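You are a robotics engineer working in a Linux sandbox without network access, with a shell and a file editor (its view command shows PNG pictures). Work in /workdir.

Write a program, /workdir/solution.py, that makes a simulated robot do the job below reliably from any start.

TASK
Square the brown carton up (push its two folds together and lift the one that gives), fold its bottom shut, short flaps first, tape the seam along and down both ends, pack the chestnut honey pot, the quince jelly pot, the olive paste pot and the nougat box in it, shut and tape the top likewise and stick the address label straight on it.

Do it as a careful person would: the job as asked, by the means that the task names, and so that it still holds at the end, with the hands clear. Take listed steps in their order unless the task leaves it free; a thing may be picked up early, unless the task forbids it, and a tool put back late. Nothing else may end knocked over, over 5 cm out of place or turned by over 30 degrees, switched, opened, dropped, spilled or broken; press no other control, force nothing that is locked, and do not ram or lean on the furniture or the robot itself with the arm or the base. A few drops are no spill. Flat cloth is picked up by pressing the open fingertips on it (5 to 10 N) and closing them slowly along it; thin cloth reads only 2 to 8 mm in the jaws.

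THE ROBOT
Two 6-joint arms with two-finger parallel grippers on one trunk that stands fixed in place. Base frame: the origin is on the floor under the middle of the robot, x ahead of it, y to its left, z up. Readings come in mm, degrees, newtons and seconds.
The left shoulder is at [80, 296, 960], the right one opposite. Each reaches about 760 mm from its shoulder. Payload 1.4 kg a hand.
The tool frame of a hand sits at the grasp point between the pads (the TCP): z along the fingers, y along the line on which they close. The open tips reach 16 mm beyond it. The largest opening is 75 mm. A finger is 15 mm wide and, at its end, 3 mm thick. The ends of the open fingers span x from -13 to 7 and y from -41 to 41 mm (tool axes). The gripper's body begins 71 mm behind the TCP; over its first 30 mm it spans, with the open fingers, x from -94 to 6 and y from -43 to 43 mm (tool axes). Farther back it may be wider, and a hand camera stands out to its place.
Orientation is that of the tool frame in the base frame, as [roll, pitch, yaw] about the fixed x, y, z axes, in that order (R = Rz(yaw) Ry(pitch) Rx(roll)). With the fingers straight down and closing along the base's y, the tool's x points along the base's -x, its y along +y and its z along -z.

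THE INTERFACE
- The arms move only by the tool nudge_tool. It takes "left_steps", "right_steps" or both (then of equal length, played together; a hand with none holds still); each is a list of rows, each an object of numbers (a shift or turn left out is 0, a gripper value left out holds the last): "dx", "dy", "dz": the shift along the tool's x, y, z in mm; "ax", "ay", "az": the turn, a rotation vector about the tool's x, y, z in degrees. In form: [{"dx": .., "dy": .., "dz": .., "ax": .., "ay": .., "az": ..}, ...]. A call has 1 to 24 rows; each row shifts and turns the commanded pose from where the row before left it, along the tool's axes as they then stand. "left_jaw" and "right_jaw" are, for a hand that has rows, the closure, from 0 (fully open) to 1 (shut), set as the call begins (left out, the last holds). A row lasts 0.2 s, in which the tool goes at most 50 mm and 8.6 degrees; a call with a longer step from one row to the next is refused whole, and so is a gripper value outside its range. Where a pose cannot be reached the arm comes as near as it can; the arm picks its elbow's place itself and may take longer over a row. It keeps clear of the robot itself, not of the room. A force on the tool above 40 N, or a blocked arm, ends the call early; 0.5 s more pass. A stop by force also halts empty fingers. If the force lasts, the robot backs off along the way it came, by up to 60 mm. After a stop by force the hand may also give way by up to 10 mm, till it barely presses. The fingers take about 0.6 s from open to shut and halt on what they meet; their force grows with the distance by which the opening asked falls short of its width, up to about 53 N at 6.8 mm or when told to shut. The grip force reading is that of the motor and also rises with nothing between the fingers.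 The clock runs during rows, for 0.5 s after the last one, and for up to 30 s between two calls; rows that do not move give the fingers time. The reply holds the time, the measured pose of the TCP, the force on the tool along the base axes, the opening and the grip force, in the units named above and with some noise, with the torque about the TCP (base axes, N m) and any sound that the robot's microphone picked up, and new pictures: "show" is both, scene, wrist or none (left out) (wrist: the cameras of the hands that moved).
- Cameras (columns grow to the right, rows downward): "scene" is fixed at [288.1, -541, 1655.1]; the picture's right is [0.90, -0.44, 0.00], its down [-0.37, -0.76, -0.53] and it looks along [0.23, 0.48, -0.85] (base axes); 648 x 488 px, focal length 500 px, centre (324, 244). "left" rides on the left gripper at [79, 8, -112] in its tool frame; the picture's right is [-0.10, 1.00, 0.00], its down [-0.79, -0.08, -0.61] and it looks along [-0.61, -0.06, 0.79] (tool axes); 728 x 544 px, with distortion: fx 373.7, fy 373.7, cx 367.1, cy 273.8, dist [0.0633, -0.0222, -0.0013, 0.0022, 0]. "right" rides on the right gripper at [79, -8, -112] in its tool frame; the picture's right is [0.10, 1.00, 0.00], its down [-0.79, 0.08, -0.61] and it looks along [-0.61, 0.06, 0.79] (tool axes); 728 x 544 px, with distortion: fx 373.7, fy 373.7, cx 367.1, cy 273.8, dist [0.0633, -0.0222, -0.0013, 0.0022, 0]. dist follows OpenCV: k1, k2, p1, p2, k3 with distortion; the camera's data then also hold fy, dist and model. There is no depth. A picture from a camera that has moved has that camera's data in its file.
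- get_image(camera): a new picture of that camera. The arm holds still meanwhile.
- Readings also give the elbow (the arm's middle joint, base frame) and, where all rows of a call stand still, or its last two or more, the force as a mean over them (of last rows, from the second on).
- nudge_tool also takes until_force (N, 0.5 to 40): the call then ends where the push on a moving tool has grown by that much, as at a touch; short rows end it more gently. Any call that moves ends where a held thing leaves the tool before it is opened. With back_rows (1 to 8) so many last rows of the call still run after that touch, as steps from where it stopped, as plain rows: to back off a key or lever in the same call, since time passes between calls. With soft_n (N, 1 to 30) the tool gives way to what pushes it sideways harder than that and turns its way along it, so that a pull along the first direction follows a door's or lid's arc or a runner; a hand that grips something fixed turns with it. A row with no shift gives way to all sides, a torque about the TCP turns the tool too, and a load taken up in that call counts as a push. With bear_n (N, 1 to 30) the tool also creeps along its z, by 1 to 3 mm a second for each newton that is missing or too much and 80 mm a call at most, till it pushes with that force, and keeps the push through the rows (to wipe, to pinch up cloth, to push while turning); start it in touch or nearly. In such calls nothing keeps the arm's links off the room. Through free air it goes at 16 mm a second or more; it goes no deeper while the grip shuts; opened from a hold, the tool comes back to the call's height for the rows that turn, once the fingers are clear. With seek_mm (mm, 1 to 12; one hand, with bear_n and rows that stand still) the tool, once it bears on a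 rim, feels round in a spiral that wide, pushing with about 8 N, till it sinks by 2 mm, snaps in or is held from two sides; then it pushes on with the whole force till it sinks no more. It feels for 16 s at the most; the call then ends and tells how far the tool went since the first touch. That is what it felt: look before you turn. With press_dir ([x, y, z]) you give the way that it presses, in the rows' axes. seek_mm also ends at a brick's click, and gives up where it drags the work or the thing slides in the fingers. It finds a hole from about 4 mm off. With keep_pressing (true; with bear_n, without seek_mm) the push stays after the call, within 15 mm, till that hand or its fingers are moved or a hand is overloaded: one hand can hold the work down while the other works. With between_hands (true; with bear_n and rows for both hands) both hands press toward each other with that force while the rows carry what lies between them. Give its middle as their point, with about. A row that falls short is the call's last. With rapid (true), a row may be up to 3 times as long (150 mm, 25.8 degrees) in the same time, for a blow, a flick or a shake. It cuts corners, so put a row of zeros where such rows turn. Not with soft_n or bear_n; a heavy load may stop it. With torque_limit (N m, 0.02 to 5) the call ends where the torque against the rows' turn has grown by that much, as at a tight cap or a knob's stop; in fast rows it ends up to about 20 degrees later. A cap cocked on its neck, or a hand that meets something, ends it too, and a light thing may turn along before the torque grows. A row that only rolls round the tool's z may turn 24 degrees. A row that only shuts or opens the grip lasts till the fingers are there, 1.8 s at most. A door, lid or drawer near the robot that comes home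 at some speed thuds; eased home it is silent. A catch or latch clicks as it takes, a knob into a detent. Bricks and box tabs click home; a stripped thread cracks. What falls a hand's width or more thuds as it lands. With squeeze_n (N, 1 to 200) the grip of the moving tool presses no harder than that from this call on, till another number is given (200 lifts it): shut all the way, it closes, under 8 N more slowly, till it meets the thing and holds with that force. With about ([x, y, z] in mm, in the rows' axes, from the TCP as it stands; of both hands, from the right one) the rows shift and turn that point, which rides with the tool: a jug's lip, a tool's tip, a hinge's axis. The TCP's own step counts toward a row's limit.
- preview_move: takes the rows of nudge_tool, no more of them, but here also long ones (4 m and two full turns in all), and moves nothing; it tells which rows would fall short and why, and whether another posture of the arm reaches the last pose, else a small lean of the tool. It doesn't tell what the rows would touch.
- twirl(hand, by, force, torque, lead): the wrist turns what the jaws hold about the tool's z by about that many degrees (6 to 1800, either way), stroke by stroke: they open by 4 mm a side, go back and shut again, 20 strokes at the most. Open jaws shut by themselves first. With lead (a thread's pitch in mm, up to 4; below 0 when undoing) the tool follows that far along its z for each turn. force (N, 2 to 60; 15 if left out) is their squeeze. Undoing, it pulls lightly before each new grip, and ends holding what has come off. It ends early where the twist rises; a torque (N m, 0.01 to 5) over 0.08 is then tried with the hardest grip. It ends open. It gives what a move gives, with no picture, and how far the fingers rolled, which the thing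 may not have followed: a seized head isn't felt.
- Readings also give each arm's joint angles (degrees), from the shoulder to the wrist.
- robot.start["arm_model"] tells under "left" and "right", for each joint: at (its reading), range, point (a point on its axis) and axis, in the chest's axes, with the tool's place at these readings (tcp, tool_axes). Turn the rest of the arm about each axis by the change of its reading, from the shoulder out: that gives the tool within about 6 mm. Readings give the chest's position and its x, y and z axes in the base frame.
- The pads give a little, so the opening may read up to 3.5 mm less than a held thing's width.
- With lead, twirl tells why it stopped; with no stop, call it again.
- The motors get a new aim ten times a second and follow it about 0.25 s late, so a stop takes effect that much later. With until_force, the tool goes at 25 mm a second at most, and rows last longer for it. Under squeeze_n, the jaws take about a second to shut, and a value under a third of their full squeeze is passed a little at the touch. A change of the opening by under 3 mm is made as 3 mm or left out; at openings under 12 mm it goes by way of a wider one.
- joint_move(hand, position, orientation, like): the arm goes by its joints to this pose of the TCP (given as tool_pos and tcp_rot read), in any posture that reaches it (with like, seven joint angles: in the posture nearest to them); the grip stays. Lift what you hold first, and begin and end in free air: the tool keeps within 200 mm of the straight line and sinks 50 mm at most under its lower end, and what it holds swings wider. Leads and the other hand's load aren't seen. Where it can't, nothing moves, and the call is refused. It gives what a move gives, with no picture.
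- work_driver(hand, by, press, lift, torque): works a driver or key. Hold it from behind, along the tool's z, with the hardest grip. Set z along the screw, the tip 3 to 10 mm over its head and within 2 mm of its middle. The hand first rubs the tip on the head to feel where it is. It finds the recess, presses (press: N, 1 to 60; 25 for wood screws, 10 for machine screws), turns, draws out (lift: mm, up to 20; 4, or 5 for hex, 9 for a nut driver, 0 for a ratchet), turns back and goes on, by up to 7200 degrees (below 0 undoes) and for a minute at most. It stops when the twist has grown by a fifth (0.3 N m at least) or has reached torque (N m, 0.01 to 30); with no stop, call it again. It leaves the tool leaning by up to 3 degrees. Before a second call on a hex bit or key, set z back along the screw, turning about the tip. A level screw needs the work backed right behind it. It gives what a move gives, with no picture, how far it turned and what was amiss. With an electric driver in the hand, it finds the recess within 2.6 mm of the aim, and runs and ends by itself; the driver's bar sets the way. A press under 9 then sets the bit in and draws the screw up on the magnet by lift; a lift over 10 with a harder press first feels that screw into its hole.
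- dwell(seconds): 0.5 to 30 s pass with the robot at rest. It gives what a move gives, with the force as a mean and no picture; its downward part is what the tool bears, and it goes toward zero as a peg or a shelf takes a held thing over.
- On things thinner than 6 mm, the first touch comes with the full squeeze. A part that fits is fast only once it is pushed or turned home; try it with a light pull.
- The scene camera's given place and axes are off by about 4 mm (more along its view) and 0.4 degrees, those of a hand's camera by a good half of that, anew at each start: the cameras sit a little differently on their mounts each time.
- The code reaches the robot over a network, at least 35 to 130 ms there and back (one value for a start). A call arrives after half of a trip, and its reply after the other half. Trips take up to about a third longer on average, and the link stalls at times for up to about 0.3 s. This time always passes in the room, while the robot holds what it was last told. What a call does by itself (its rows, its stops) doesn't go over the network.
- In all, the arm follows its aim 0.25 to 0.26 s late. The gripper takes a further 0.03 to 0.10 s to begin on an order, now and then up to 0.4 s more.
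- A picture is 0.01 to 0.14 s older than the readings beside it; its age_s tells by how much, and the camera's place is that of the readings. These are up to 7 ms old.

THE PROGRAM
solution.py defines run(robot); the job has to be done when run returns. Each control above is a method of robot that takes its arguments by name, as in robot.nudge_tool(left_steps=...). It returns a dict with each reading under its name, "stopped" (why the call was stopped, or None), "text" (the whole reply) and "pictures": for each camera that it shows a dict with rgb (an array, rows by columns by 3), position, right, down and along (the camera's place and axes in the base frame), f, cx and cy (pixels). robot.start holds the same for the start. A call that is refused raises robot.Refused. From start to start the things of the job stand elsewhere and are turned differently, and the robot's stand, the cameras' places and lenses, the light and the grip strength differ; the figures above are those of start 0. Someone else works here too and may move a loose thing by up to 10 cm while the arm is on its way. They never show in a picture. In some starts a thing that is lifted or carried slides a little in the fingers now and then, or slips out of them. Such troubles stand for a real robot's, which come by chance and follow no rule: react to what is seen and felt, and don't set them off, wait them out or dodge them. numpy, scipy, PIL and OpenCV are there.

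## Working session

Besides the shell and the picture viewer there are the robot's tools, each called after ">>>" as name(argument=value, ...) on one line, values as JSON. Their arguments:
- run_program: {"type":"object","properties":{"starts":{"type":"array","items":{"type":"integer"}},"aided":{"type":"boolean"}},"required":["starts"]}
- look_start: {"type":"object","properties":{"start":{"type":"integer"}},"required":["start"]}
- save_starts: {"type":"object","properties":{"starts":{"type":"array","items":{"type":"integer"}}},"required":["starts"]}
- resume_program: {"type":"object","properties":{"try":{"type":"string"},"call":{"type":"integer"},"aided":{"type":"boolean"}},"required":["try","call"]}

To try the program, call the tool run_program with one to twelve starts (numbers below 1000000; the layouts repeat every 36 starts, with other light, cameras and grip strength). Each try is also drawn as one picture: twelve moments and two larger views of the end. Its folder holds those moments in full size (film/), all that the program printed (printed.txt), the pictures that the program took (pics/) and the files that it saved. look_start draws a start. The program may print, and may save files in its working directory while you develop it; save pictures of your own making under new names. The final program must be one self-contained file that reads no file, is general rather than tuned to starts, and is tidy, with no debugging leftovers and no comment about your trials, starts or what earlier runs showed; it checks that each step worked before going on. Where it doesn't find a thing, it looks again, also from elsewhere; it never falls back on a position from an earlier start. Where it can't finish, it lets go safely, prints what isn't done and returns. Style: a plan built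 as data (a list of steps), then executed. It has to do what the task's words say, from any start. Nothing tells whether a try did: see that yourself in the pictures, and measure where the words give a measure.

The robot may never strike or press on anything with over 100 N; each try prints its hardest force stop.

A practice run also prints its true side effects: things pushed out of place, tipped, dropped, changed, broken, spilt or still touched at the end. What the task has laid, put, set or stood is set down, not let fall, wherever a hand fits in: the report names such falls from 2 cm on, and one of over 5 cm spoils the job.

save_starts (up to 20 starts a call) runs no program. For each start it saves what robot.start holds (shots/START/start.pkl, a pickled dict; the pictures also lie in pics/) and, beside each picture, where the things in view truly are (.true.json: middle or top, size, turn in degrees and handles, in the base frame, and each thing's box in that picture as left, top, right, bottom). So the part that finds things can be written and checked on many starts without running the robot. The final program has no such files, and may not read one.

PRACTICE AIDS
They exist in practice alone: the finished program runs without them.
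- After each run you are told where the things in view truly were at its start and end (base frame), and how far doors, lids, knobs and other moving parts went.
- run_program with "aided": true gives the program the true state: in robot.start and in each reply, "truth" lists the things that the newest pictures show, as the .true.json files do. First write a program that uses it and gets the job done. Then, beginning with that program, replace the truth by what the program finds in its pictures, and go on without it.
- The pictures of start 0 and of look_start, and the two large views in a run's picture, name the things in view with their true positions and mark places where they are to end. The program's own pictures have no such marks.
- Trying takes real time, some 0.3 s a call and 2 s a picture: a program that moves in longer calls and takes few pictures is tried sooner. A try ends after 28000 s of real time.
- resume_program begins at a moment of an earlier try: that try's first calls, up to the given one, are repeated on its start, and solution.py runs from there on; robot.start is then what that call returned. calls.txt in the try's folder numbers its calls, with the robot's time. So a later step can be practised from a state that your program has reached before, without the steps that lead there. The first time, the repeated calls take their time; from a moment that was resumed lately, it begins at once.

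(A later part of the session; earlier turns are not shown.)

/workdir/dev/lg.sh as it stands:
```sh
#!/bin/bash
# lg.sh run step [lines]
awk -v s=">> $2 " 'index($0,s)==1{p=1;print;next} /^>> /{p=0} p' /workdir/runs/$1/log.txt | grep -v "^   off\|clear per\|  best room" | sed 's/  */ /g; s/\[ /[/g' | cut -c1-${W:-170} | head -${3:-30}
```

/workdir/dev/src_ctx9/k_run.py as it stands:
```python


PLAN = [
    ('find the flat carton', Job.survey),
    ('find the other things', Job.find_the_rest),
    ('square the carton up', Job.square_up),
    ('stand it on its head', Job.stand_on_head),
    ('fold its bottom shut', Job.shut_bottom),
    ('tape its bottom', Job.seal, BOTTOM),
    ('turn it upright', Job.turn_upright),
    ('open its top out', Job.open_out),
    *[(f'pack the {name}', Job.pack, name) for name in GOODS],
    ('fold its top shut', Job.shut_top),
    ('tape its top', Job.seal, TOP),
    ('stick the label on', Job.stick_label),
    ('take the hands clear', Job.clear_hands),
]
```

View /workdir/v/m.png

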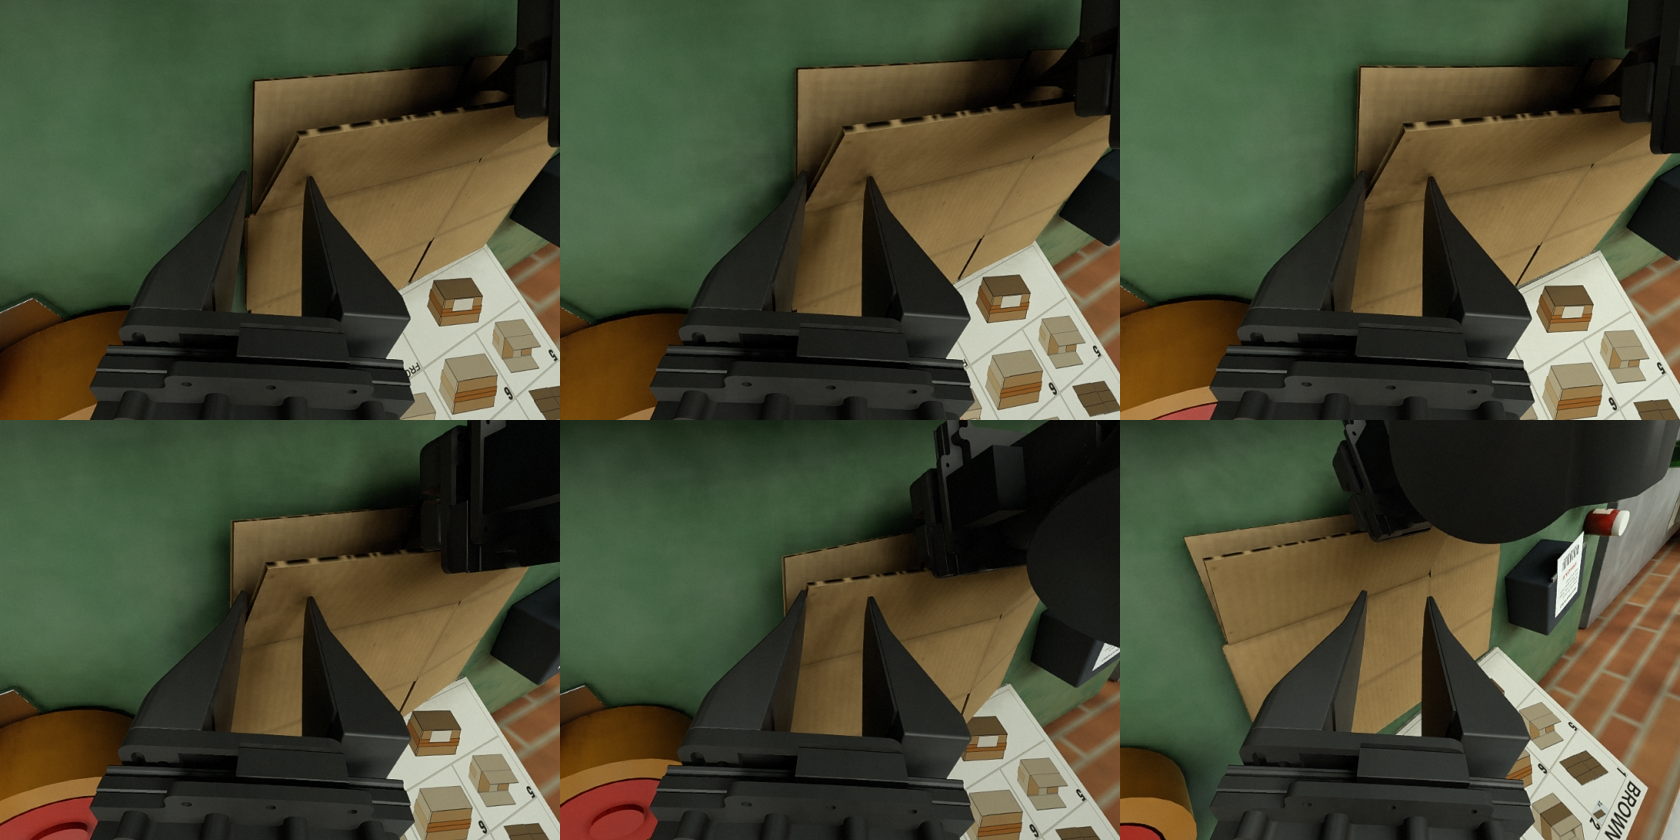

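```bash
cd /workdir && cat src/e_job.py
```

```text
# ---------------------------------------------------------------- the job

def HOOK(*a): pass


SEAM = spin(2, 122.0) @ X
FAR = np.cross(SEAM, Z)

# The gun's roller along the seam and above it, the gun's lean, and its push ahead and down in N.
STROKE = {
    'to the end': [(-55, -45, -15, 0, 0), (-32, -47, -40, 0, 0), (-26, -47, -40, 0, 0), (-20, -47, -40, 1, 0)],
    'make it take': [(-20, -46, -40, 5, 0), (-20, -43, -40, 8, 0), (-20, -40, -40, 11, 0), (-20, -36, -40, 14, 0)],
    'up': [*[(-20, up, -40, 5, 0) for up in (-33, -21, -9)], (-20, -4, -40, 1, 0), (-22, 14, -35, 0, 0)],
    'onto the top': [(-10, 16, -24, 0, 0), (0, 15, -12, 0, 0), (6, 12, 0, 0, 2), (11, 12, 0, 0, 6)],
    'along': [(along, 12, 0, 0, 6) for along in (32, 45, 60, 75, 90, 105)],
    'on': [(105 + 2 * lean - lean // 60 * 5, 12, lean, 0, 6) for lean in range(10, 61, 10)],
    'round the edge': [(224, 12, 62, 0, 2), (246, 14, 70, 0, 0), (248, -2, 70, 0, 0), (246, -9, 70, -1, 0)],
    'down': [(246, up, 70, -4, 0) for up in (-9, -21, -33, -45)],
    'cut': [(246, -45, lean, -3, 0) for lean in (60, 52, 44, 36, 28, 22)]}

BENCH, PACKING = vec(420, -120), vec(380, -55)
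ATTEMPTS = 4
RAISED, HOOKING = -32.0, 30.0
FIXED = ('feeder', 'label', 'leaflet', 'gun')


def squared(carton):
    """How the flat carton will lie once it has been pushed open and has sprung back."""
    return carton.changed(opened=58).folded(BOTTOM, {BACK: RAISED})


def seam_of(carton):
    """The frame at the right end of the seam on top: x along the seam, z up."""
    along = carton.outward(carton.wall_toward(SEAM))
    return pose(carton.frame[:3, 3], axes(Z, along)) @ pose((-LENGTH / 2 - CARD, 0, HINGE[FRONT] + CARD / 2))


def first_possible(action, choices):
    for choice in choices[:-1]:
        try:
            return action(choice)
        except NoRoom:
            pass
    return action(choices[-1])


class Job:
    def __init__(self, robot):
        self.rig = Rig(robot)
        self.carton = self.gun = self.gun_home = self.label = None
        self.loose, self.taped, self.passing, self.troubled = list(GOODS), set(), [], False

    def attempt(self, step, *arguments):
        """Does a step; where it goes wrong, lets go, sees how the carton has been left and begins anew."""
        self.rig.leeway = 0.0
        for count in range(1, ATTEMPTS + 1):
            self.troubled = count > 1
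            try:
                if self.troubled and self.carton and max(state.opened for state in [self.carton, *self.passing]) > FLAT:
                    self.find_carton(HANDS, 4, 8, others=[*map(self.carton.let_go_at, self.passing[::-2])])
                    self.clear_hands()
                self.passing = []
                return step(self, *arguments)
            except (Trouble, self.rig.robot.Refused) as trouble:
                print('RETRY', trouble)
                self.rig.leeway += 3.5 * isinstance(trouble, NoRoom)
                self.stand_back()
                if count == ATTEMPTS:
                    raise Trouble(str(trouble)) from trouble

    def stand_back(self):
        """Sets down what the hands carry, lets go and takes them out of the way."""
        for hand in (RIGHT, LEFT, RIGHT):
            for action in (self.put_back, self.release, self.rig.park):
                with suppress(Trouble, self.rig.robot.Refused):
                    action(hand)

    def put_back(self, hand):
        rig, arm = self.rig, self.rig[hand]
        if arm.carried == 'gun' and arm.width > 1.2:
            self.put_gun()
        elif arm.carried and arm.width > 1.2:
            rig.travel(hand, shifted(arm.taken_at, 70 * Z), step=25, twist=6)
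            rig.move({hand: arm.taken_at}, step=6)
        arm.carry()

    def release(self, hand):
        arm = self.rig[hand]
        if not arm.carried and (arm.taken_at is not None or self.rig.clearance(hand, arm.q) < 5):
            self.let_go(hand, min(arm.width + 12, 75), 45)

    # ---- finding things

    def keep(self, carton):
        self.carton = carton
        self.rig.things['carton'] = carton.boxes()

    def survey(self):
        """Finds the flat carton and, from pictures of it, how far the joints are off their readings."""
        rig = self.rig
        rig.things['unknown'] = [block((170, 1000), (-800, 600), (TABLE, TABLE + 85)),
                                 block((640, 1000), (-600, 200), (TABLE, 1050))]
        views = [rig.picture(hand) for hand in HANDS]
        for hand in HANDS:
            rig.park(hand)
        views.append(rig.picture('scene'))
        spot = spot_flat_carton(views)
        for y in (-150, -350, 50):
            if spot is None:
                views += filter(None, [rig.look(RIGHT if y < 0 else LEFT, vec(430, y, TABLE), X * 0.3 - Z, 420)])
                spot = spot_flat_carton(views)
        if spot is None:
            raise Trouble('the flat carton is not to be seen')
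        middle = Carton(spot).frame[:3, 3]
        for hand in HANDS:
            views += rig.tour(hand, middle, 8)
            rig.park(hand)
        spread = np.r_[ARM_SPREAD, ARM_SPREAD, SCENE_SPREAD]
        for _ in range(2):
            fit = Fit(flat_shape, spot, (30, 30, 6), views, 48, sway=rig.camera_pose, extra_spread=spread)
            for view in views:
                view.frame = rig.camera_pose(view, fit.extra)
            spot = right_way_round(fit.values, views)
            if norm(spot - fit.values) < 1:
                break
        if fit.quality < 0.5:
            raise Trouble('what was taken for the flat carton does not have its shape')
        for hand, errors in zip(HANDS, fit.extra[:-6].reshape(2, -1)):
            rig[hand].calibrate(errors)
        rig.scene_error = fit.extra[-6:]
        self.keep(Carton(spot))
        self.views, self.fit = views[2:], fit

    def search(self, name, spot):
        """Looks over the table from more and more places till spot(views) finds a thing."""
        for x, y in [(x, y) for x in (150, 350) for y in (250, 0, -250, -500)] + [(None, None)]:
            found = spot(self.views)
            if found is not None:
                return found
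            if x is not None:
                self.views += filter(None, [self.rig.look(LEFT if y >= 0 else RIGHT, vec(self.front + x, y, TABLE),
                                                          vec(x / 500, 0, -1), 400)])
        raise Trouble(f'the {name} is not to be seen')

    def find_the_rest(self):
        """Finds the table's edges and what else stands on it."""
        rig, views = self.rig, self.views
        self.front = -table_edge(views, -X, np.arange(-450, -90, 4.0), np.arange(-700, 300, 15.0))
        middle = vec(self.front + 170, self.carton.spot[1] + 290, TABLE + 30)
        looks = {LEFT: [(vec(-30, 40, 0), -Z), (vec(40, -60, 0), vec(1, -.3, -1)), (vec(70, 40, 0), vec(.6, -.6, -1))],
                 RIGHT: [(vec(20, -60, 0), vec(.4, 1, -1)), (vec(280, -390, 50), vec(1, 0, -.6))]}
        self.views = views[:1]
        for hand in HANDS:
            self.views += filter(None, [rig.look(hand, middle + by, sight, 380) for by, sight in looks[hand]])
            if hand == LEFT:
                rig.park(hand)
        self.side = table_edge(views + self.views, Y, np.arange(250, 650, 4.0), self.front + np.arange(20, 600, 15.0))
        rig.things['leaflet'] = self.search('leaflet', lambda seen: spot_leaflet(seen + views[1::3], self.front))
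        self.keep_label(self.search('label', spot_label))
        for name in GOODS:
            rig.things[name] = [self.search(name, lambda seen: self.spot(name, seen, middle, 330))]
        del rig.things['unknown'][1]
        self.find_gun()
        del rig.things['unknown']
        self.bench, self.packing = self.stand_near(BENCH, (570, 440)), self.stand_near(PACKING, (470, 530))
        print('table', self.front, self.side, 'bench', self.bench, self.packing)

    def screens(self, *skip):
        return [box.corners() for name, boxes in self.rig.things.items() if name not in skip for box in boxes]

    def room_around(self, outlines, wanted):
        """A cost for outlines (..., n, 3) that leave less than the wanted room to things that are to stay."""
        return sum(np.maximum(room - apart(outlines, box.corners()), 0)
                   for name, room in zip(FIXED, wanted) for box in self.rig.things[name][:3])

    def stand_near(self, wish, reaches):
        """The nearest place where the carton has room to be worked on."""
        moves, far = table_moves(np.r_[wish, 0], 120, 5)
        outline = place(pose(np.r_[wish, 0], axes(Z, SEAM)), CORNERS * (LENGTH / 2 + CARD, WIDTH / 2 + CARD, 0))
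        outlines = outline + moves[:, None, :3, 3]
        overhang = np.maximum(self.front - 25 - outlines[..., 0].min(1), 0)
        stretch = sum(np.maximum(norm(wish + moves[:, :2, 3] - shoulder_axis(hand)[:2]) - reach, 0)
                      for hand, reach in zip(HANDS, reaches))
        tight = self.room_around(outlines, (25, 25, 80, 25)) + np.maximum(-20 - moves[:, 0, 3], 0)
        return wish + moves[np.argmin(far + stretch + 3 * (tight + overhang)), :2, 3]

    def measure(self, views, guess, shear, flaps):
        """Fits the carton to pictures; shear and flaps tell how far its angles may be off the guess."""
        def carton(values):
            return guess.changed(spot=values[:3], opened=values[3], flaps=values[4:].reshape(2, 4))

        def fitted(start):
            return Fit(lambda values: {'taped card': carton(values).parts()}, np.r_[start.spot, start.opened, start.flaps.ravel()],
                       np.r_[12, 12, 4, shear, spread.ravel()], views, 16, {'taped card': screens})
        spread, screens = np.where(guess.flaps == 90, 0.01, flaps), self.screens('carton', 'leaflet')
        fit = fitted(guess)
        end = guess.upper_end
        swung = swing_flaps(carton(fit.values), end, np.flatnonzero(spread[end] > 2), fit)
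        if np.abs(swung.flaps - carton(fit.values).flaps).max() > 5:
            fit = max(fit, fitted(swung), key=lambda one: one.quality)
        found = carton(fit.values)
        return fit.quality * (fit.matched > 30), found.changed(flaps=np.where(guess.flaps == 90, 90, found.flaps)), fit

    def find_carton(self, hands, shear=1.0, flaps=1.5, reach=110.0, others=()):
        """Looks at the carton, from more places if need be, and keeps it as it is found: as expected, or like others."""
        rig, views, carton, turned = self.rig, [self.rig.picture('scene')], self.carton, 20
        for angle, distance, enough in ((0, 400, 0.82), (45, 440, 0.78), (-45, 480, 0.72), (0, 520, 0.58)):
            for hand in hands:
                sight = unit((carton.frame[:3, 3] - shoulder_axis(hand)) * (1, 1, 0)) @ spin(2, angle)
                views += filter(None, [rig.look(hand, carton.frame[:3, 3], 0.7 * sight - Z, distance, firm=0.5)])
            if angle < 0:
                reach, turned, shear = 170, 70, shear if self.taped else 16
            guesses = [carton.changed(opened=max(carton.opened + k * shear, FLAT)) for k in ((-1, 0, 1) if shear > 4 else (0,))]
            found = [self.measure(views, likeliest_place(views, guess, reach, range(-turned, turned + 1, 5)), shear, flaps)
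                     for guess in (*guesses, *others)]
            quality, best, self.fit = max(found, key=lambda one: one[0])
            self.views = views
            if quality > enough:
                self.passing = []
                return self.keep(best)
        raise Trouble('the carton is not to be seen as it should be')

    # ---- hands at work

    def pick(self, hand, states, offers, width=0.0, skip=(), other=None):
        """The best of the ways on offer, while the carton goes through its states."""
        work, self.passing = in_turn([state.boxes() for state in states]), states
        self.k = self.rig.choose(hand, *offers, ('carton', *skip), width, work, other=other)
        way = offers[0][self.k]
        print(hand, self.rig.chosen, way[1, :3, 3], way[1, :3, 2] * 100, way[-1, :3, 2] * 100)
        return way

    def follow(self, ways, widths, outcome, force=5.0):
        """Takes hands to the beginnings of their ways and along them together, pushing ahead with their fingertips."""
        rig = self.rig
        for hand, way in ways.items():
            rig.travel(hand, way[0], jaws={hand: widths[hand]}, margin=15)
            rig.guide(hand, TIP)
        count, ahead = len(way), dict.fromkeys(ways, 0 * Z)
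        for k in [0, *range(count), count - 1]:
            steps = {hand: place(way[k], TIP) - place(way[k - 1], TIP) for hand, way in ways.items()}
            ahead |= {hand: unit(step) for hand, step in steps.items() if k > 1 and norm(step) > 1}
            off = rig.glide({hand: way[k] for hand, way in ways.items()}, {hand: force * ahead[hand] for hand in ways}, 7, 4)
            print('   off', k, *[o[:3] for o in off.values()], *[rig[hand].force for hand in ways])
        self.keep(outcome)

    def grasp(self, hand, before, frame, width, squeeze):
        """Takes the open fingers to a frame from one before it, and shuts them."""
        rig = self.rig
        rig.travel(hand, before, jaws={hand: width}, margin=15)
        rig.guide(hand, 0 * Z)
        for share in (0.15, 0.3, 0.8, 1):
            off = rig.glide({hand: partway(before, frame, share)}, step=10)
        rig.grip(hand, 0, hold=6, squeeze_n=squeeze)
        print('   grasp', off[hand], rig[hand].width)
        rig[hand].taken_at = frame
        return rig[hand].width

    def let_go(self, hand, width=20.0, back=55.0):
        self.rig.grip(hand, width, hold=4)
        self.rig.back_off(hand, back)

    def press(self, hand, frames, force):
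        """Leads the fingertips through frames and presses them down at the last."""
        self.rig.guide(hand, TIP)
        for frame in frames:
            self.rig.glide({hand: frame})
        self.rig.glide({hand: frames[-1]}, {hand: -force * Z})

    def lift_off(self, hand, height=45.0):
        rig, frame = self.rig, self.rig[hand].led
        rig.glide({hand: frame})
        rig.glide({hand: shifted(frame, height * Z)}, step=9)

    def leaning(self, count, spread=0.8, about=-Z):
        """Rotations of a hand that points more or less down, and how far each leans."""
        random = self.rig.random
        pointing = unit(random.normal(0, 1, (count, 3)) * (1, 1, 0) * random.uniform(0, spread, (count, 1)) + about)
        return axes(pointing, random.normal(0, 1, (count, 3))), np.degrees(np.arccos(-pointing[:, 2]))
```

```bash
cd /workdir && cat src/g_flaps.py src/k_run.py
```

```text
    # ---- the flaps

    def sides(self):
        """The walls at the seam's left and right end, the far one and the near one."""
        left = self.carton.wall_toward(SEAM)
        far = self.carton.wall_toward(np.cross(self.carton.outward(left), Z), (FRONT, BACK))
        return left, (left + 2) % 4, far, (far + 2) % 4

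    def folding(self, end, *stages, start=None):
        """The carton at moments on its way through stages of flap angles; the first moment comes twice."""
        states = [start or self.carton] * 2
        for goals in stages:
            start = states[-1].flaps[end]
            count = int(max(abs(goal - start[wall]) for wall, goal in goals.items()) / 14) + 1
            states += [states[-1].folded(end, {wall: start[wall] + k / count * (goal - start[wall])
                                               for wall, goal in goals.items()}) for k in range(1, count + 1)]
        return states

    def pinches(self, states, end, wall, corner=None, count=4000):
        """Ways for a hand to pinch a flap and go with it, beginning clear of it; and their cost.

        It is taken at its free edge, or at the corner that lies toward a direction.
        """
        random, flaps = self.rig.random, [state.flap(end, wall) for state in states]
        along, slant = random.uniform(-1, 1, count) * (flaps[0].half[0] - 20), random.uniform(-62, 62, count)
        depth, cost = np.full(count, 20.0), 0.1 * np.abs(slant)
        if corner is not None:
            sign, depth = np.sign(flaps[0].frame[:3, 0] @ corner), random.uniform(16, 30, count)
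            along, slant = sign * (flaps[0].half[0] - random.uniform(14, 24, count)), sign * (65 + slant / 3)
        rotation = spin(1, slant) @ DOWN @ spin(2, random.choice([0, 180], count))
        grips = pose(np.outer(along, X) + np.outer(FLAP / 2 - depth, Z), rotation)
        ways = np.array([flap.frame for flap in flaps]) @ grips[:, None]
        ways[:, 0] = ways[:, 0] @ pose(-52 * Z)
        return ways, cost

    def pinch(self, hand, way):
        if not 1.2 < self.grasp(hand, way[0], way[1], 32, 30) < 6:
            raise Trouble('the flap is not in the fingers')

    def pushes(self, states, end, wall, outs, sideways, toward, width=0.0, count=4000):
        """Ways for a fingertip to follow a flap, beginning clear of it; and their cost.

        The tip slips from outs[0] to outs[1] from the hinge, at a place in the range sideways, counted from
        the flap's middle toward a direction. Of open fingers, the outer one pushes and both end level.
        """
        random, outward = self.rig.random, states[0].outward(wall)
        side = np.cross(Z, outward) * np.sign(np.cross(Z, outward) @ toward)
        angles = np.array([state.flaps[end, wall] for state in states])
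        share = (angles - angles[0]) / (angles[-1] - angles[0])
        points, normals = map(np.array, zip(*[state.on_flap(end, wall, out) for state, out
                                              in zip(states, outs[0] + share * (outs[1] - outs[0]))]))
        points[0] += 12 * normals[0] + 30 * Z
        points[1:] += 6 * normals[1:] * (share[1:, None] == 0)
        points = points + random.uniform(*sideways, (count, 1, 1)) * side
        first = random.uniform(-15, 55, count)
        last = np.zeros(count) if width else random.uniform(-25, 55, count)
        lean = (first[:, None] + np.outer(last - first, share))[..., None]
        slant = random.uniform(-50, 50, (count, 1, 1)) + random.uniform(-25, 25, (count, 1, 1)) * (1 - share[:, None])
        pointing = -(outward * sin(lean) + Z * cos(lean)) * cos(slant) + side * sin(slant)
        if width:
            flip = random.choice([-1, 1], (count, 1, 1))
            rotation = axes(pointing, y=outward * flip)
            points = points - rotation[..., 1] * flip * (width / 2 + TIP_HALF[1])
        else:
            rotation = axes(pointing, random.normal(0, 1, (count, 1, 3)) * (1, 1, 0))
        return touching(points, normals, rotation), 0.2 * np.abs(first - 25) + 0.1 * np.abs(slant[:, -1, 0])

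    def bend(self, states, end, walls, corner=None):
        """Each hand pinches the flap of its wall and takes it through the carton's states; they keep hold."""
        rig, ways, other = self.rig, {}, None
        for hand, wall in walls.items():
            skip = ['other'] * (other is None and len(walls) > 1)
            ways[hand] = self.pick(hand, states, self.pinches(states, end, wall, corner), 16, skip, other)
            other = rig[hand].reach(ways[hand])[0]
        for hand, way in ways.items():
            self.pinch(hand, way)
        rig.move({hand: way[2:-1] for hand, way in ways.items()}, step=7, twist=3.5, hold=15)
        rig.settle({hand: way[-2] for hand, way in ways.items()})
        print('   bent', *[change_between(rig[hand].tool, way[-2]) for hand, way in ways.items()], *[rig[hand].force for hand in ways])
        rig.move({hand: way[-1] for hand, way in ways.items()}, step=7, twist=3.5)
        self.keep(states[-1])

    def lean_flap(self, end, wall):
        """The right hand leans a short flap in and keeps hold; it pulls the carton square and into place meanwhile."""
        carton = self.carton
        square = carton.opened_to(135 - carton.opened / 2, (wall + 2) % 4)
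        states = [carton, carton, square] + [square.folded(end, {wall: angle})
                                             for angle in np.linspace(carton.flaps[end, wall], 52, 6)[1:]]
        there = states[-1].changed(opened=90).placed(self.bench, self.sides()[0], SEAM)
        self.bend(states + [there, there.folded(end, {wall: 30})], end, {RIGHT: wall})

    def span_flaps(self, end, carton, skip=()):
        """How the right hand's open fingers push the right short flap down and come to rest on both."""
        _, right, far, _ = self.sides()
        states = self.folding(end, {right: 97}, start=carton)
        with self.rig.keeping_free([carton.folded(end, {far: angle}).flap(end, far) for angle in (20, 40, 60, 80)]):
            return states, self.pick(RIGHT, states, self.pushes(states, end, right, (70, 72), (15, 55), -FAR, 75), 75, skip)

    def lean_left_flap(self, end):
        left = self.sides()[0]
        if self.carton.flaps[end, left] < 18:
            self.spread_long_flaps(end, -2 if self.troubled else 2.5)
            self.lean_flap(end, left)
            self.let_go(RIGHT)
            self.find_carton([RIGHT], shear=4, flaps=3)
        if self.carton.flaps[end, left] < 18:
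            raise Trouble('the short flap does not go in')

    def spread_long_flaps(self, end, most):
        """Bends the long flaps out if they lean in by more than an angle, so that the short ones pass between them."""
        for wall in self.sides()[2:]:
            if self.carton.flaps[end, wall] > most:
                states = self.folding(end, {wall: -20}, {wall: -8})
                self.let_go(first_possible(lambda hand: self.bend(states, end, {hand: wall}) or hand, (RIGHT, LEFT)))
                self.clear_hands()

    def fold_short_flaps(self, end):
        """Folds both short flaps down and leans the far long one over them, which keeps them there."""
        rig, (left, right, far, near) = self.rig, self.sides()
        if self.carton.flaps[end, far] > 22:
            return self.keep(self.carton.folded(end, {left: 86, right: 86}))
        if self.carton.flaps[end, right] < 18:
            self.lean_flap(end, right)
            self.find_carton([LEFT], shear=3, flaps=3, reach=30)
        else:
            self.bring_to(self.bench)
            self.keep(self.carton.folded(end, {left: 25, right: 25}))
        HOOK(self, 'locked')
        states = self.folding(end, {left: 99})
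        later = rig.joints(RIGHT, self.span_flaps(end, states[-1], ['other'])[1])
        with rig.keeping_free([Balls(*rig[RIGHT].balls(later[[0, 2, 4, -1]], 75))]):
            way = self.pick(LEFT, states, self.pushes(states, end, left, (33, 37), (-55, 55), FAR))
        self.follow({LEFT: way}, {LEFT: 0}, states[-1], 0)
        self.release(RIGHT)
        self.find_carton([RIGHT], shear=2, flaps=4, reach=30)
        HOOK(self, 'shortL')
        states, way = self.span_flaps(end, self.carton)
        self.follow({RIGHT: way}, {RIGHT: 75}, states[-1])
        rig.back_off(LEFT, 40)
        self.keep(self.carton.folded(end, {left: 95}))
        HOOK(self, 'shorts')
        try:
            self.find_carton([LEFT], shear=2, flaps=2, reach=40)
            self.lean_long_flap(end, far)
        finally:
            rig.move({RIGHT: way[-2::-1]}, step=14)
        self.keep(self.carton.folded(end, {left: 86, right: 86}))
        rig.park(RIGHT)
        self.let_go(LEFT)
        self.find_carton([LEFT], shear=2, flaps=4)
        if self.carton.flaps[end, far] < 22:
            raise Trouble('the long flap does not stay over the short ones')

    def fold_long_flaps(self, end):
        far, near = self.sides()[2:]
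        self.bring_to(self.bench)
        if end == BOTTOM and self.carton.flaps[end, near] < 22:
            self.lean_long_flap(end, near)
            self.let_go(LEFT)
            self.find_carton([LEFT], shear=2, flaps=4)
        HOOK(self, 'long')
        self.crease(end)
        if self.carton.flaps[end, [far, near]].min() < 38:
            raise Trouble('the long flaps spring back too far')

    def lean_long_flap(self, end, wall):
        """The left hand takes a long flap by its corner, bends it as far as there is room and keeps hold."""
        def bend(angle):
            states = self.folding(end, {wall: angle}) + [self.carton.folded(end, {wall: 0.6 * angle})]
            self.bend(states, end, {LEFT: wall}, SEAM)
        first_possible(bend, (70, 63, 57, 52, 47))

    def crease(self, end):
        """Presses both long flaps right down, so that they spring back less; an upright one waits for the other."""
        rig, (far, near) = self.rig, self.sides()[2:]
        states = self.folding(end, {far: 89} | ({near: 89} if self.carton.flaps[end, near] > 18 else {}), {near: 89})
        top = pose(self.carton.frame[:3, 3] + HINGE[FRONT] * Z, axes(Z, SEAM))
        rig.grip(LEFT, 0)
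        with rig.keeping_free([block((-300, -30), (-200, 200), (100, 400), top)]):
            left = self.pick(LEFT, states, self.pushes(states, end, far, (65, 60), (0, 15), SEAM), skip=['other'])
        right = self.pick(RIGHT, states, self.pushes(states, end, near, (65, 60), (-15, 0), SEAM),
                          other=rig[LEFT].reach(left)[0])
        self.follow({LEFT: left, RIGHT: right}, {LEFT: 0, RIGHT: 0}, self.carton.folded(end, {far: 48, near: 48}))
        rig.robot.dwell(seconds=8)
        rig.move({LEFT: left[-2::-1], RIGHT: right[-2::-1]}, step=14)
        rig.park(LEFT)
        self.find_carton([RIGHT], shear=1, flaps=4, reach=30)

    # ---- turning over

    def clasps(self, path, wall, spot, count=3000):
        """Ways for shut fingertips to press on a wall and go with the carton, beginning and ending clear; and their cost.

        The spot is given in the carton's axes, from the wall's middle. The hand may tip less than the carton,
        which then swings on the fingertips by its own weight.
        """
        random, frames = self.rig.random, np.array([state.boxes()[wall].frame for state in path])
        own_axes = frames[0, :3, :3].T @ path[0].frame[:3, :3]
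        around, slant, lag = random.uniform((0, 25, 0), (360, 72, 0.7), (count, 1, 3)).T[..., None].swapaxes(1, 2)
        rotation = axes((X * cos(around) + Z * sin(around)) * sin(slant) + Y * cos(slant), random.normal(0, 1, (count, 1, 3)))
        rotation = spin(1, own_axes[1, 0] * lag[..., 0] * [path[0].tipped - state.tipped for state in path]) @ rotation
        grips = touching(own_axes @ spot - CARD / 2 * Y, -Y, rotation)
        grips[:, [0, -1]] = shifted(grips[:, [0, -1]], -22 * Y)
        return frames @ grips, (0.3 * np.abs(slant - 45) + 60 * lag).ravel()

    def tip_over(self, goal, spot, lift=14.0):
        """Takes the carton between both hands' fingertips and sets it down as the goal shows it."""
        rig, start = self.rig, self.carton
        change = np.r_[goal.spot[:2] - start.spot[:2], wrap(goal.spot[2] - start.spot[2])]
        path = [start.changed(spot=start.spot + change * k, tipped=start.tipped + k * (goal.tipped - start.tipped))
                for k in np.linspace(0, 1, 7)]
        heights = np.array([place(state.frame, spot)[2] for state in path])
        lifts = lift + np.maximum.accumulate(heights) - heights
        path = [start] * 2 + [state.changed(lift=height) for state, height in zip(path, lifts)] + [goal] * 2
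        walls = dict(zip(HANDS, self.sides()))
        right = self.pick(RIGHT, path, self.clasps(path, walls[RIGHT], spot), skip=['other'])
        left = self.pick(LEFT, path, self.clasps(path, walls[LEFT], spot), other=rig.joints(RIGHT, right))
        ways = {LEFT: left, RIGHT: right}
        for hand, way in ways.items():
            rig.travel(hand, way[0], jaws={hand: 0}, margin=15)
            rig.guide(hand, TIP)
        for k, force in [(0, 0), (1, 0), (1, 3), *((k, 12) for k in range(1, len(path) - 1)), (-2, 0), (-1, 0)]:
            off = rig.glide({hand: way[k] for hand, way in ways.items()},
                            {hand: -force * path[k].outward(wall) for hand, wall in walls.items()})
            HOOK(self, k, off)
        self.keep(goal)
        self.find_carton([RIGHT], shear=1, flaps=3, others=[goal.changed(tipped=goal.tipped + by) for by in (-90, 90) if lift])

    def bring_to(self, middle, within=45.0):
        """Slides the carton to a place, with its seam the usual way, unless it stands so."""
        goal = self.carton.placed(middle, self.sides()[0], SEAM)
        if norm(goal.rim() - self.carton.rim()).max() > within:
            self.tip_over(goal, (0, 0, 0), 0)

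    def turn_upright(self):
        """Tips the carton by quarter turns, each time holding it where it comes to hang as it is to stand."""
        self.make_room()
        for _ in range(4):
            tipped, middle, spot = -90, self.packing, (0, 5 * cos(self.carton.tipped), 36)
            if self.carton.tipped == 90:
                tipped, middle, spot = 0, self.bench, (0, 60, 2)
            if self.carton.tipped != -90:
                self.tip_over(self.carton.changed(tipped=tipped).placed(middle, self.sides()[0], SEAM), spot)
        if self.carton.tipped != -90:
            raise Trouble('the carton does not come upright')

    def swing_short_flaps(self, angle, rest, middle):
        """Both hands bend the short top flaps to an angle, from which they spring back, and draw the carton to a place."""
        left, right = self.sides()[:2]
        states = self.folding(TOP, {left: angle, right: angle}) + [self.carton.folded(TOP, {left: rest, right: rest})]
        self.bend(states + [states[-1].placed(middle, left, SEAM)] * 2, TOP, {LEFT: left, RIGHT: right})
        for hand in HANDS:
            self.let_go(hand)
        self.rig.park(LEFT)
        self.find_carton([RIGHT], shear=0.3, flaps=5)

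    def raise_short_flaps(self):
        for name in GOODS:
            self.rig.things.pop(name, None)
        self.spread_long_flaps(TOP, 1.3)
        first_possible(lambda angle: self.swing_short_flaps(angle, KEPT * angle - 12, self.bench), (18, 10, 3))

    def open_out(self):
        self.swing_short_flaps(-52, -28, self.packing)
        self.rig.park(RIGHT)


PLAN = [
    ('find the flat carton', Job.survey),
    ('find the other things', Job.find_the_rest),
    ('lay the carton out', Job.lay_out),
    ('square the carton up', Job.square_up),
    ('stand it on its head', Job.stand_on_head),
    ('push it on till it stays square', Job.set_square),
    ('lean a short bottom flap in', Job.lean_left_flap, BOTTOM),
    ('fold the short bottom flaps down', Job.fold_short_flaps, BOTTOM),
    ('fold the long bottom flaps over them', Job.fold_long_flaps, BOTTOM),
    ('tape its bottom', Job.seal, BOTTOM),
    ('turn it upright', Job.turn_upright),
    ('open its top out', Job.open_out),
    *[(f'pack the {name}', Job.pack, name) for name in GOODS],
    ('see that all goods are in', Job.check_goods),
    ('raise the short top flaps', Job.raise_short_flaps),
    ('lean a short top flap in', Job.lean_left_flap, TOP),
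    ('fold the short top flaps down', Job.fold_short_flaps, TOP),
    ('fold the long top flaps over them', Job.fold_long_flaps, TOP),
    ('tape its top', Job.seal, TOP),
    ('stick the label on', Job.stick_label),
    ('see that the label is on', Job.check_label),
    ('lay the gun back', Job.return_gun),
    ('take the hands clear', Job.clear_hands),
]


def run(robot):
    job = Job(robot)
    for index, (_, step, *arguments) in enumerate(PLAN):
        try:
            job.attempt(step, *arguments)
        except Trouble as trouble:
            print(f'Stopped: {trouble}. Not done:', '; '.join(name for name, *_ in PLAN[index:]))
            return
    print('The carton is packed, taped and labelled.')
```

```bash
cd /workdir && W=230 dev/lg.sh 092_start96 10 40; echo; W=230 dev/lg.sh 092_start91 5 30; grep -h "^table" runs/092_start{91,96,78,118}/log.txt runs/092_start{91,96,78,118}/printed.txt 2>/dev/null | head
```

```text
>> 10 turn it upright 1169s
right [12.5 17.6 43.1] [376.2 -321.7 853.3] [55.9 78.4 -26.9] [-3.4 45.5 -89. ]
left [19.1 16.2 13.1] [259. -94.6 858.8] [47.2 -57.7 -66.7] [-16.5 -97. -17.8]
 #458 v2 fit [390.8 -166.2 -147.6] o90 B[90 90 90 90] T[-1 1 1 1] q0.97/87
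right [14.1 20.3 30.9] [417.2 -298.5 812.2] [56.4 78.4 -25.8] [-15.9 32.7 -93.2]
left [25. 13.2 22.4] [287.9 -75.8 816.3] [58.5 -58.7 -55.9] [-0.9 -95.6 -29.4]
 #480 v3 fit [412.3 -179.8 -160. ] o90 B[90 90 90 90] T[0 32 -1 12] q0.98/178
 [end] #481 bB90 fB90 lB90 rB90 C[341,-207,772] y110 t90 bT-1 fT0 lT66 rT48
== 10 call 481 t924.5

>> 5 push it on till it stays square 548s
right [15.1 9.2 18.4] [399.8 -260.9 959.5] [19.5 4.7 -98. ] [17. 10.3 -98. ]
 WHY left reach 218 of 3000 per pt [327 351 375 432 473 511 543 390]
 gaps [3.8 6.4 6.4 6.4 6.4 6.4 6.4 6.5] z [53.2 16.6 -83. ] [54.3 12.4 -83. ] [(4, 'trunk', 0, 'pt', 0, 'ball', 20), (6, 'work', 6, 'pt', 3, 'ball', 22), (9, 'other', [0, 10, 0])]
right [14.3 9.2 18.4] [415.1 -255.1 959.5] [19.6 4.7 -97.9] [17.2 10.2 -98. ]
 WHY left reach 237 of 3000 per pt [335 374 411 456 476 500 507 411]
 gaps [0.4 -0.8 -0.8 -0.8 -0.8 -0.8 -0.8 6.6] z [56.8 -2.1 -82.3] [56.4 -6.8 -82.3] [(-1, 'work', 6, 'pt', 3, 'ball', 22), (0, 'other', [0, 10, 0]), (5, 'trunk', 0, 'pt', 0, 'ball', 20)]
right [14.2 9.2 18.4] [408.1 -257.7 959.5] [19. 4.5 -98.1] [16.5 10.1 -98.1]
 WHY left reach 195 of 3000 per pt [339 365 376 443 470 507 554 400]
 gaps [-2.1 1. 1. 1. 1. 1. 1. 7.4] z [53.1 -0.8 -84.7] [52.9 -4.5 -84.7] [(-2, 'other', [0, 10, 0]), (1, 'work', 6, 'pt', 4, 'ball', 22), (7, 'trunk', 0, 'pt', 0, 'ball', 20)]
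right [14.1 9.2 18.3] [400.1 -260.8 959.5] [18.3 4.2 -98.2] [15.9 9.7 -98.2]
left [12.4 4.7 75.8] [243.2 -122.5 838.4] [50.7 14.1 -85. ] [51.7 10.1 -85. ]
 grasp [-0.3 0.3 0.3 0.4 -0.1 -0.2] 2.8
RETRY no clear way for the left hand
 #295 v3 fit [398.9 -172.9 -142.1] o73 B[0 3 -22 -9] T[1 0 0 1] q0.94/222
right [14.9 9.2 18.4] [404.7 -259.2 959.4] [19.8 2.9 -98. ] [16.6 10.1 -98.1]
 WHY left reach 202 of 3000 per pt [320 357 383 432 466 505 516 395]
 gaps [3.7 3. 3. 3. 3. 3. 3. 8.5] z [55. 17.4 -81.7] [56.3 12.8 -81.7] [(3, 'work', 6, 'pt', 1, 'ball', 13), (4, 'trunk', 0, 'pt', 0, 'ball', 20), (11, 'other', [0, 10, 0])]
right [14.2 9.2 18.3] [407.7 -258. 959.4] [19.2 2.6 -98.1] [16.2 9.7 -98.2]
 WHY left reach 228 of 3000 per pt [338 363 400 440 438 467 488 410]
 gaps [3.5 1.7 1.7 1.7 1.7 1.7 1.7 4. ] z [59.3 -9.8 -80. ] [58.2 -14.9 -80. ] [(2, 'work', 6, 'pt', 6, 'ball', 22), (3, 'trunk', 0, 'pt', 0, 'ball', 20), (5, 'other', [0, 10, 0])]
right [14.7 9.2 18.4] [412.6 -256.1 959.4] [20.1 3. -97.9] [16.9 10.4 -98. ]
 WHY left reach 213 of 3000 per pt [344 372 383 472 519 558 600 411]
 gaps [-2.3 2.4 2.4 2.4 2.4 2.4 2.4 2.5] z [59.5 -3.6 -80.3] [59. -8. -80.3] [(-2, 'other', [0, 10, 0]), (2, 'trunk', 0, 'pt', 0, 'ball', 20), (2, 'work', 6, 'pt', 5, 'ball', 22)]
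right [14.5 9.2 18.3] [400.3 -260.9 959.4] [18.9 2.5 -98.2] [15.9 9.6 -98.3]
 WHY left reach 235 of 3000 per pt [338 371 371 441 480 502 523 403]
 gaps [6.8 1.4 1.4 1.4 1.4 1.4 1.4 11.8] z [44.6 11.3 -88.8] [45.4 7.6 -88.8] [(1, 'work', 6, 'pt', 2, 'ball', 22), (7, 'other', [0, 10, 0]), (8, 'trunk', 0, 'pt', 0, 'ball', 11)]
right [14.4 9.2 18.4] [408.7 -257.6 959.4] [19.5 2.8 -98. ] [16.4 9.8 -98.2]
 WHY left reach 249 of 3000 per pt [335 370 396 424 447 462 493 403]
 gaps [2.1 -1.1 -1.1 -1.1 -1.1 -1.1 -1.1 2.6] z [55.6 -20.9 -80.4] [53.5 -25.8 -80.4] [(-1, 'work', 6, 'pt', 1, 'ball', 22), (2, 'trunk', 0, 'pt', 0, 'ball', 20), (7, 'work', 7, 'pt', 6, 'ball', 22)]
table 158.0 398.0 bench [ 390. -135.] [360. -85.]
table 158.0 382.0 bench [ 395. -160.] [ 360. -100.]
table 206.0 530.0 bench [ 400. -115.] [380. -55.]
table 158.0 542.0 bench [ 400. -120.] [370. -50.]
```

```bash
cd /workdir && cat src/d_carton.py | head -120; cat dev/runner.py
```

```text
# ---------------------------------------------------------------- the carton

LENGTH, WIDTH, CARD, FLAP = 220.0, 160.0, 3.5, 81.0
HINGE = (50.5, 47.0, 50.5, 47.0)
FRONT, LEFT_END, BACK, RIGHT_END = range(4)
BOTTOM, TOP = 0, 1
FLAT, KEPT = 2.0, 0.55


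class Carton:
    """Own axes: x to its left end, y from front wall to back wall, z to its top, from the tube's middle.

    spot: x, y and yaw on the table. Lying on its front wall, its top points the way of the yaw, and from
    there it is tipped about its long axis: by 90 it stands on its head, by -90 upright. opened is the
    angle between front wall and left end. flaps[BOTTOM or TOP][wall] is 90 when shut.
    """

    def __init__(self, spot, opened=FLAT, tipped=0.0, flaps=np.zeros((2, 4)), lift=0.0):
        self.spot, self.opened, self.tipped, self.lift = np.array(spot, float), opened, tipped, lift
        self.flaps = np.array(flaps, float)
        end = HINGE[FRONT] + (FLAP if sin(tipped) > 0 else CARD / 2)
        height = abs(cos(tipped)) * (CARD + sin(opened) * WIDTH / 2) + abs(sin(tipped)) * end
        self.frame = (flat_pose(*spot, TABLE + height + lift) @ pose(rotation=spin(1, tipped) @ axes(X, Y))
                      @ pose(-cos(opened) * WIDTH / 2 * X))
        self.ahead, self.left = spin(2, spot[2]).T[:2]
        self.upper_end = TOP if tipped < 0 else BOTTOM

    def changed(self, **changes):
        return Carton(**{key: getattr(self, key) for key in ('spot', 'opened', 'tipped', 'flaps', 'lift')} | changes)

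    def moved(self, move):
        return self.changed(spot=np.r_[place(move, np.r_[self.spot[:2], 0])[:2], self.spot[2] + yaw_of(move[:3, 0])])

    def placed(self, middle, wall, direction):
        """The carton with its middle at a place, and a wall facing a direction."""
        here = self.frame[:3, 3] * (1, 1, 0)
        return self.moved(flat_pose(*middle, yaw_of(direction) - yaw_of(self.outward(wall)), 0) @ pose(-here))

    def opened_to(self, angle, keep):
        """The carton at another angle, with one wall left where it is."""
        was, spot = self.boxes()[keep].frame, self.spot.copy()
        spot[2] += wrap(yaw_of(was[:3, 0]) - yaw_of(self.changed(opened=angle).boxes()[keep].frame[:3, 0]))
        spot[:2] += (was - self.changed(opened=angle, spot=spot).boxes()[keep].frame)[:2, 3]
        return self.changed(opened=angle, spot=spot)

    def folded(self, end, angles):
        """The carton with the flaps of some walls at other angles."""
        flaps = self.flaps.copy()
        flaps[end, list(angles)] = list(angles.values())
        return self.changed(flaps=flaps)

    def let_go_at(self, state):
        """How the carton comes to rest if it is taken to a state and let go there."""
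        return state.changed(flaps=self.flaps + KEPT * (state.flaps - self.flaps), lift=0, tipped=90 * round(state.tipped / 90))

    def on_flap(self, end, wall, out, along=0.0):
        """A point on a flap's outer face, so far out from its hinge and along it from the middle; and the normal."""
        frame, outer = self.flap(end, wall).frame, -1 if end == TOP else 1
        return place(frame, [along, outer * CARD / 2, out - FLAP / 2]), outer * frame[:3, 1]

    def outward(self, wall):
        folds = self.folds()
        return self.frame[:3, :3] @ unit(np.cross(folds[(wall + 1) % 4] - folds[wall], Z))

    def wall_toward(self, direction, walls=(LEFT_END, RIGHT_END)):
        return max(walls, key=lambda wall: self.outward(wall) @ direction)

    def folds(self):
        side = vec(-cos(self.opened), sin(self.opened), 0) * WIDTH
        front = np.array([-X, X]) * LENGTH / 2
        return np.vstack([front, front[::-1] + side]) - side / 2

    def boxes(self):
        """Four walls, four bottom flaps, four top flaps."""
        folds, walls, flaps = self.folds(), [], ([], [])
        for k in range(4):
            a, b = folds[k], folds[(k + 1) % 4]
            along = unit(b - a)
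            out = np.cross(along, Z)
            middle = (a + b) / 2 + out * CARD / 2
            walls.append(Box(self.frame @ pose(middle, axes(Z, along)), (norm(b - a), CARD, 2 * HINGE[k])))
            for end, up in ((BOTTOM, -Z), (TOP, Z)):
                reach = up * cos(self.flaps[end, k]) - out * sin(self.flaps[end, k])
                frame = pose(middle + up * HINGE[k] + reach * FLAP / 2, axes(reach, along))
                flaps[end].append(Box(self.frame @ frame, (norm(b - a) - 6, CARD, FLAP)))
        return walls + flaps[BOTTOM] + flaps[TOP]

    def balls(self, frame):
        """Balls along the tube's edges and across its walls, in the axes of a frame."""
        folds = self.folds()
        ring = np.vstack([np.linspace(a, b, 4, endpoint=False) for a, b in zip(folds, np.roll(folds, -1, 0))])
        ends = HINGE[FRONT] - 6 + FLAP * cos(self.flaps.min(1))
        middles = np.vstack([ring + z * Z for z in np.linspace(-ends[BOTTOM], ends[TOP], 5)])
        return np.c_[place(inverse(frame) @ self.frame, middles), np.full(len(middles), 14)]

    def rim(self):
        """Points a little inside the edges of walls and flaps."""
        return np.vstack([place(box.frame, [(x, 0, z) for x in (-1, 0, 1) for z in (-1, 1)] * (box.half - 4))
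                          for box in self.boxes()])

    def flap(self, end, wall):
        return self.boxes()[4 + 4 * end + wall]

    def parts(self):
        return [box.corners() for box in self.boxes()]


def likeliest_place(views, carton, reach, turns):
    """The carton shifted and turned to where its outline has the most card inside and the least outside."""
    (shifts, far), middle, best = table_moves(0 * Z, reach, 10), carton.frame[:3, 3], (-np.inf, carton)
    for angle in turns:
        turned = carton.moved(pose(middle, spin(2, angle)) @ pose(-middle))
        parts, shown, seen = turned.parts(), 0.0, 10.0
        for view in views:
            a, b, share, _, normals = rim_samples(view, view.frame, parts, 0 * view.hidden, 24)
            rim = np.vstack(parts)[a] * (1 - share) + np.vstack(parts)[b] * share + shifts[:, None, :3, 3]
            inside, outside = (rim + out * normals @ view.frame[:3, :2].T for out in (-10, 10))
            both = view.sees(inside) & view.sees(outside)
from dv import *
import contextlib
def brief(job,tag,cams=('scene',)):
    rb=job.rig.robot; T={} if cams else dict(rb.fresh)
    for c in cams: job.rig.picture(c); T.update(rb.fresh)
    o=f'   [{tag}] #{rb.n}'
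    for n,t in sorted(T.items(),key=lambda k:(k[0].split()[-2:],k[0])):
        c=[int(v) for v in t.get('centre',[])]
        if n=='brown carton': o+=f" C{c} y{t['yaw']:.0f} t{t['tilt']}"
        elif 'flap' in n or n.endswith('left wall'): o+=' '+''.join(w[0] for w in n.split()[2:]).replace('bf','B').replace('tf','T')+f"{t['now']:.0f}"
        elif c and 'carton' not in n:
            key=(c,round(t.get('yaw',0)),t.get('tilt',0)); was=SEEN.get(n); SEEN[n]=key
            if was is not None and (norm(np.subtract(c,was[0]))>3 or abs(key[2]-was[2])>3): o+=f" !{n[:12]}{c} y{key[1]} t{key[2]}"
    print(o.replace(', ',','))
SEEN={}; WATCH=[False]
def hook(job,tag,*a):
    if tag=='finger':
        h=a[0]; arm=job.rig[h]; F=flat_pose(*job.carton.spot); print('   ',h[0],'tip',place(inverse(F)@arm.tool,arm.point),'miss',a[1]@F[:3,:3],'F',arm.force@F[:3,:3])
        if WATCH[0] and h==RIGHT:
            brief(job,'w',('scene',RIGHT)); WATCH[0]+=1
            if WATCH[0]>8: raise SystemError
    elif tag=='taped': pack_views(job,a[0],f'taped_{job.rig.robot.n}.pkl',frame=a[1])
    elif tag=='inhand':
        v=job.rig.picture(RIGHT); job.rig.picture('scene'); pack_views(job,[v],f'inhand_{job.rig.robot.n}.pkl',tool=job.rig[RIGHT].tool,G=job.gun_in_hand); brief(job,tag,())
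    elif isinstance(tag,tuple):
        S=seam_of(job.carton); r=job.rig[RIGHT]; l=job.rig[LEFT]; I=lambda v:' '.join(str(int(round(x))) for x in v)
        print('  row',I(tag[:3]),'|',I(place(inverse(S)@r.tool,r.point)),'| F',I(r.force@S[:3,:3]),'| L',I(l.force@S[:3,:3]),f"| {job.rig.heard.count('rip')}{'s'*job.rig.heard.count('snap')}")
    elif isinstance(tag,int):
        if WATCH[0]: brief(job,f'{tag} '+' '.join(str(o[:3].round()) for o in a[0].values()))
    elif isinstance(tag,str):
        if job.rig.robot.truth: brief(job,tag)
        if tag in('pinned','raised','held'):
            for h in HANDS: rep(job,h,'      ')
_fc=Job.find_carton
def fc(job,*a,**k):
    was,things=job.carton,dict(job.rig.things)
    try: return _fc(job,*a,**k)
    except Trouble: sheet(job,job.views,'lost.png'); raise
    finally: cs(job,f'   #{job.rig.robot.n} v{len(job.views)}'); pack_views(job,job.views,f'fc_{job.rig.robot.n}.pkl',was=was,things=things,a=a,k={x:y for x,y in k.items() if x!='others'},got=job.carton)
Job.find_carton=fc
def go(robot,resume=None,until=None,plan=None):
    main.HOOK=hook; t=time.time(); plan=plan or PLAN; msg='done'
    with open('log.txt','w',buffering=1) as f, contextlib.redirect_stdout(f):
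        if resume: job=restore(robot,resume[0],str(resume[1])); first=resume[1]+1; job.views=[]
        else: job=begin(robot); first=0
        for n,tr in job.rig.robot.truth.items():
            if 'centre' in tr: SEEN[n]=([int(v) for v in tr['centre']],round(tr.get('yaw',0)),tr.get('tilt',0))
        for k,(name,step,*a) in list(enumerate(plan))[first:until]:
            print(f'>> {k} {name} {time.time()-t:.0f}s')
            try: job.attempt(step,*a) if hasattr(job,'attempt') else step(job,*a)
            except Exception as e:
                msg=f'{k} {name}: {e!r} @'+'/'.join(f'{x.name}' for x in traceback.extract_tb(e.__traceback__)[1:]); print(msg)
                if not isinstance(e,Trouble): traceback.print_exc(file=f)
                brief(job,'fail',('scene',LEFT,RIGHT)); break
            if k and job.rig.robot.truth: brief(job,'end')
            save(job,str(k))
    print(msg,f'{time.time()-t:.0f}s cpu{time.process_time():.0f}')
    return job
def auto(robot,*cands):
    import re
    def when(c): return float(re.search(rf'== {c[1]} call \d+ t([\d.]+)',open(f'/workdir/runs/{c[0]}/log.txt').read())[1])
    c=min(cands,key=lambda c:abs(when(c)-robot.start['t'])); print(c,when(c),robot.start['t'])
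    return go(robot,resume=c[:2],until=c[2])
```

```bash
cd /workdir && sed -n '456,482p' runs/092_start96/calls.txt | cut -c1-220; ls runs/092_start96/pics | grep png | awk -F_ '{print $0}' | tr '\n' ' ' | cut -c1-1800
```

```text
456 879.5 s get_image
457 883.2 s nudge_tool
458 883.4 s get_image
459 890.1 s nudge_tool
460 891.0 s nudge_tool
461 894.1 s nudge_tool
462 895.3 s nudge_tool
463 897.1 s nudge_tool
464 898.4 s nudge_tool
465 899.6 s nudge_tool
466 901.1 s nudge_tool
467 903.0 s nudge_tool
468 904.6 s nudge_tool
469 906.4 s nudge_tool
470 908.0 s nudge_tool
471 909.6 s nudge_tool
472 911.3 s nudge_tool
473 914.2 s nudge_tool
474 915.4 s nudge_tool
475 917.0 s nudge_tool
476 917.2 s get_image
477 921.1 s nudge_tool
478 921.2 s get_image
479 924.5 s nudge_tool
480 924.6 s get_image
481 926.3 s get_image
482 929.2 s nudge_tool
000_left.png 000_right.png 000_scene.png 001_left.png 002_right.png 008_scene.png 010_left.png 013_left.png 015_left.png 018_left.png 022_left.png 025_left.png 027_left.png 030_left.png 034_right.png 036_right.png 039_right.png 041_right.png 044_right.png 048_right.png 051_right.png 053_right.png 059_left.png 061_left.png 065_left.png 069_right.png 072_right.png 073_scene.png 075_right.png 076_scene.png 080_left.png 081_scene.png 100_scene.png 102_left.png 120_scene.png 122_left.png 123_scene.png 125_left.png 142_scene.png 144_left.png 145_scene.png 146_scene.png 148_left.png 173_scene.png 175_right.png 183_scene.png 199_scene.png 212_scene.png 214_right.png 215_scene.png 232_scene.png 234_right.png 235_scene.png 247_scene.png 251_scene.png 253_right.png 256_scene.png 270_scene.png 272_right.png 273_scene.png 284_scene.png 286_left.png 287_scene.png 302_scene.png 304_right.png 305_scene.png 317_scene.png 318_scene.png 320_left.png 338_scene.png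 340_left.png 341_scene.png 356_scene.png 358_left.png 359_scene.png 377_scene.png 379_right.png 380_scene.png 381_scene.png 383_right.png 468_scene.png 470_right.png 472_right.png 474_left.png 477_right.png 479_scene.png 497_scene.png 499_right.png 517_scene.png 519_right.png 521_right.png 522_scene.png 527_scene.png 529_left.png 531_right.png 537_scene.png 539_left.png 541_right.png 547_scene.png 549_left.png 551_right.png 557_scene.png 558_left.png 559_right.png 
```

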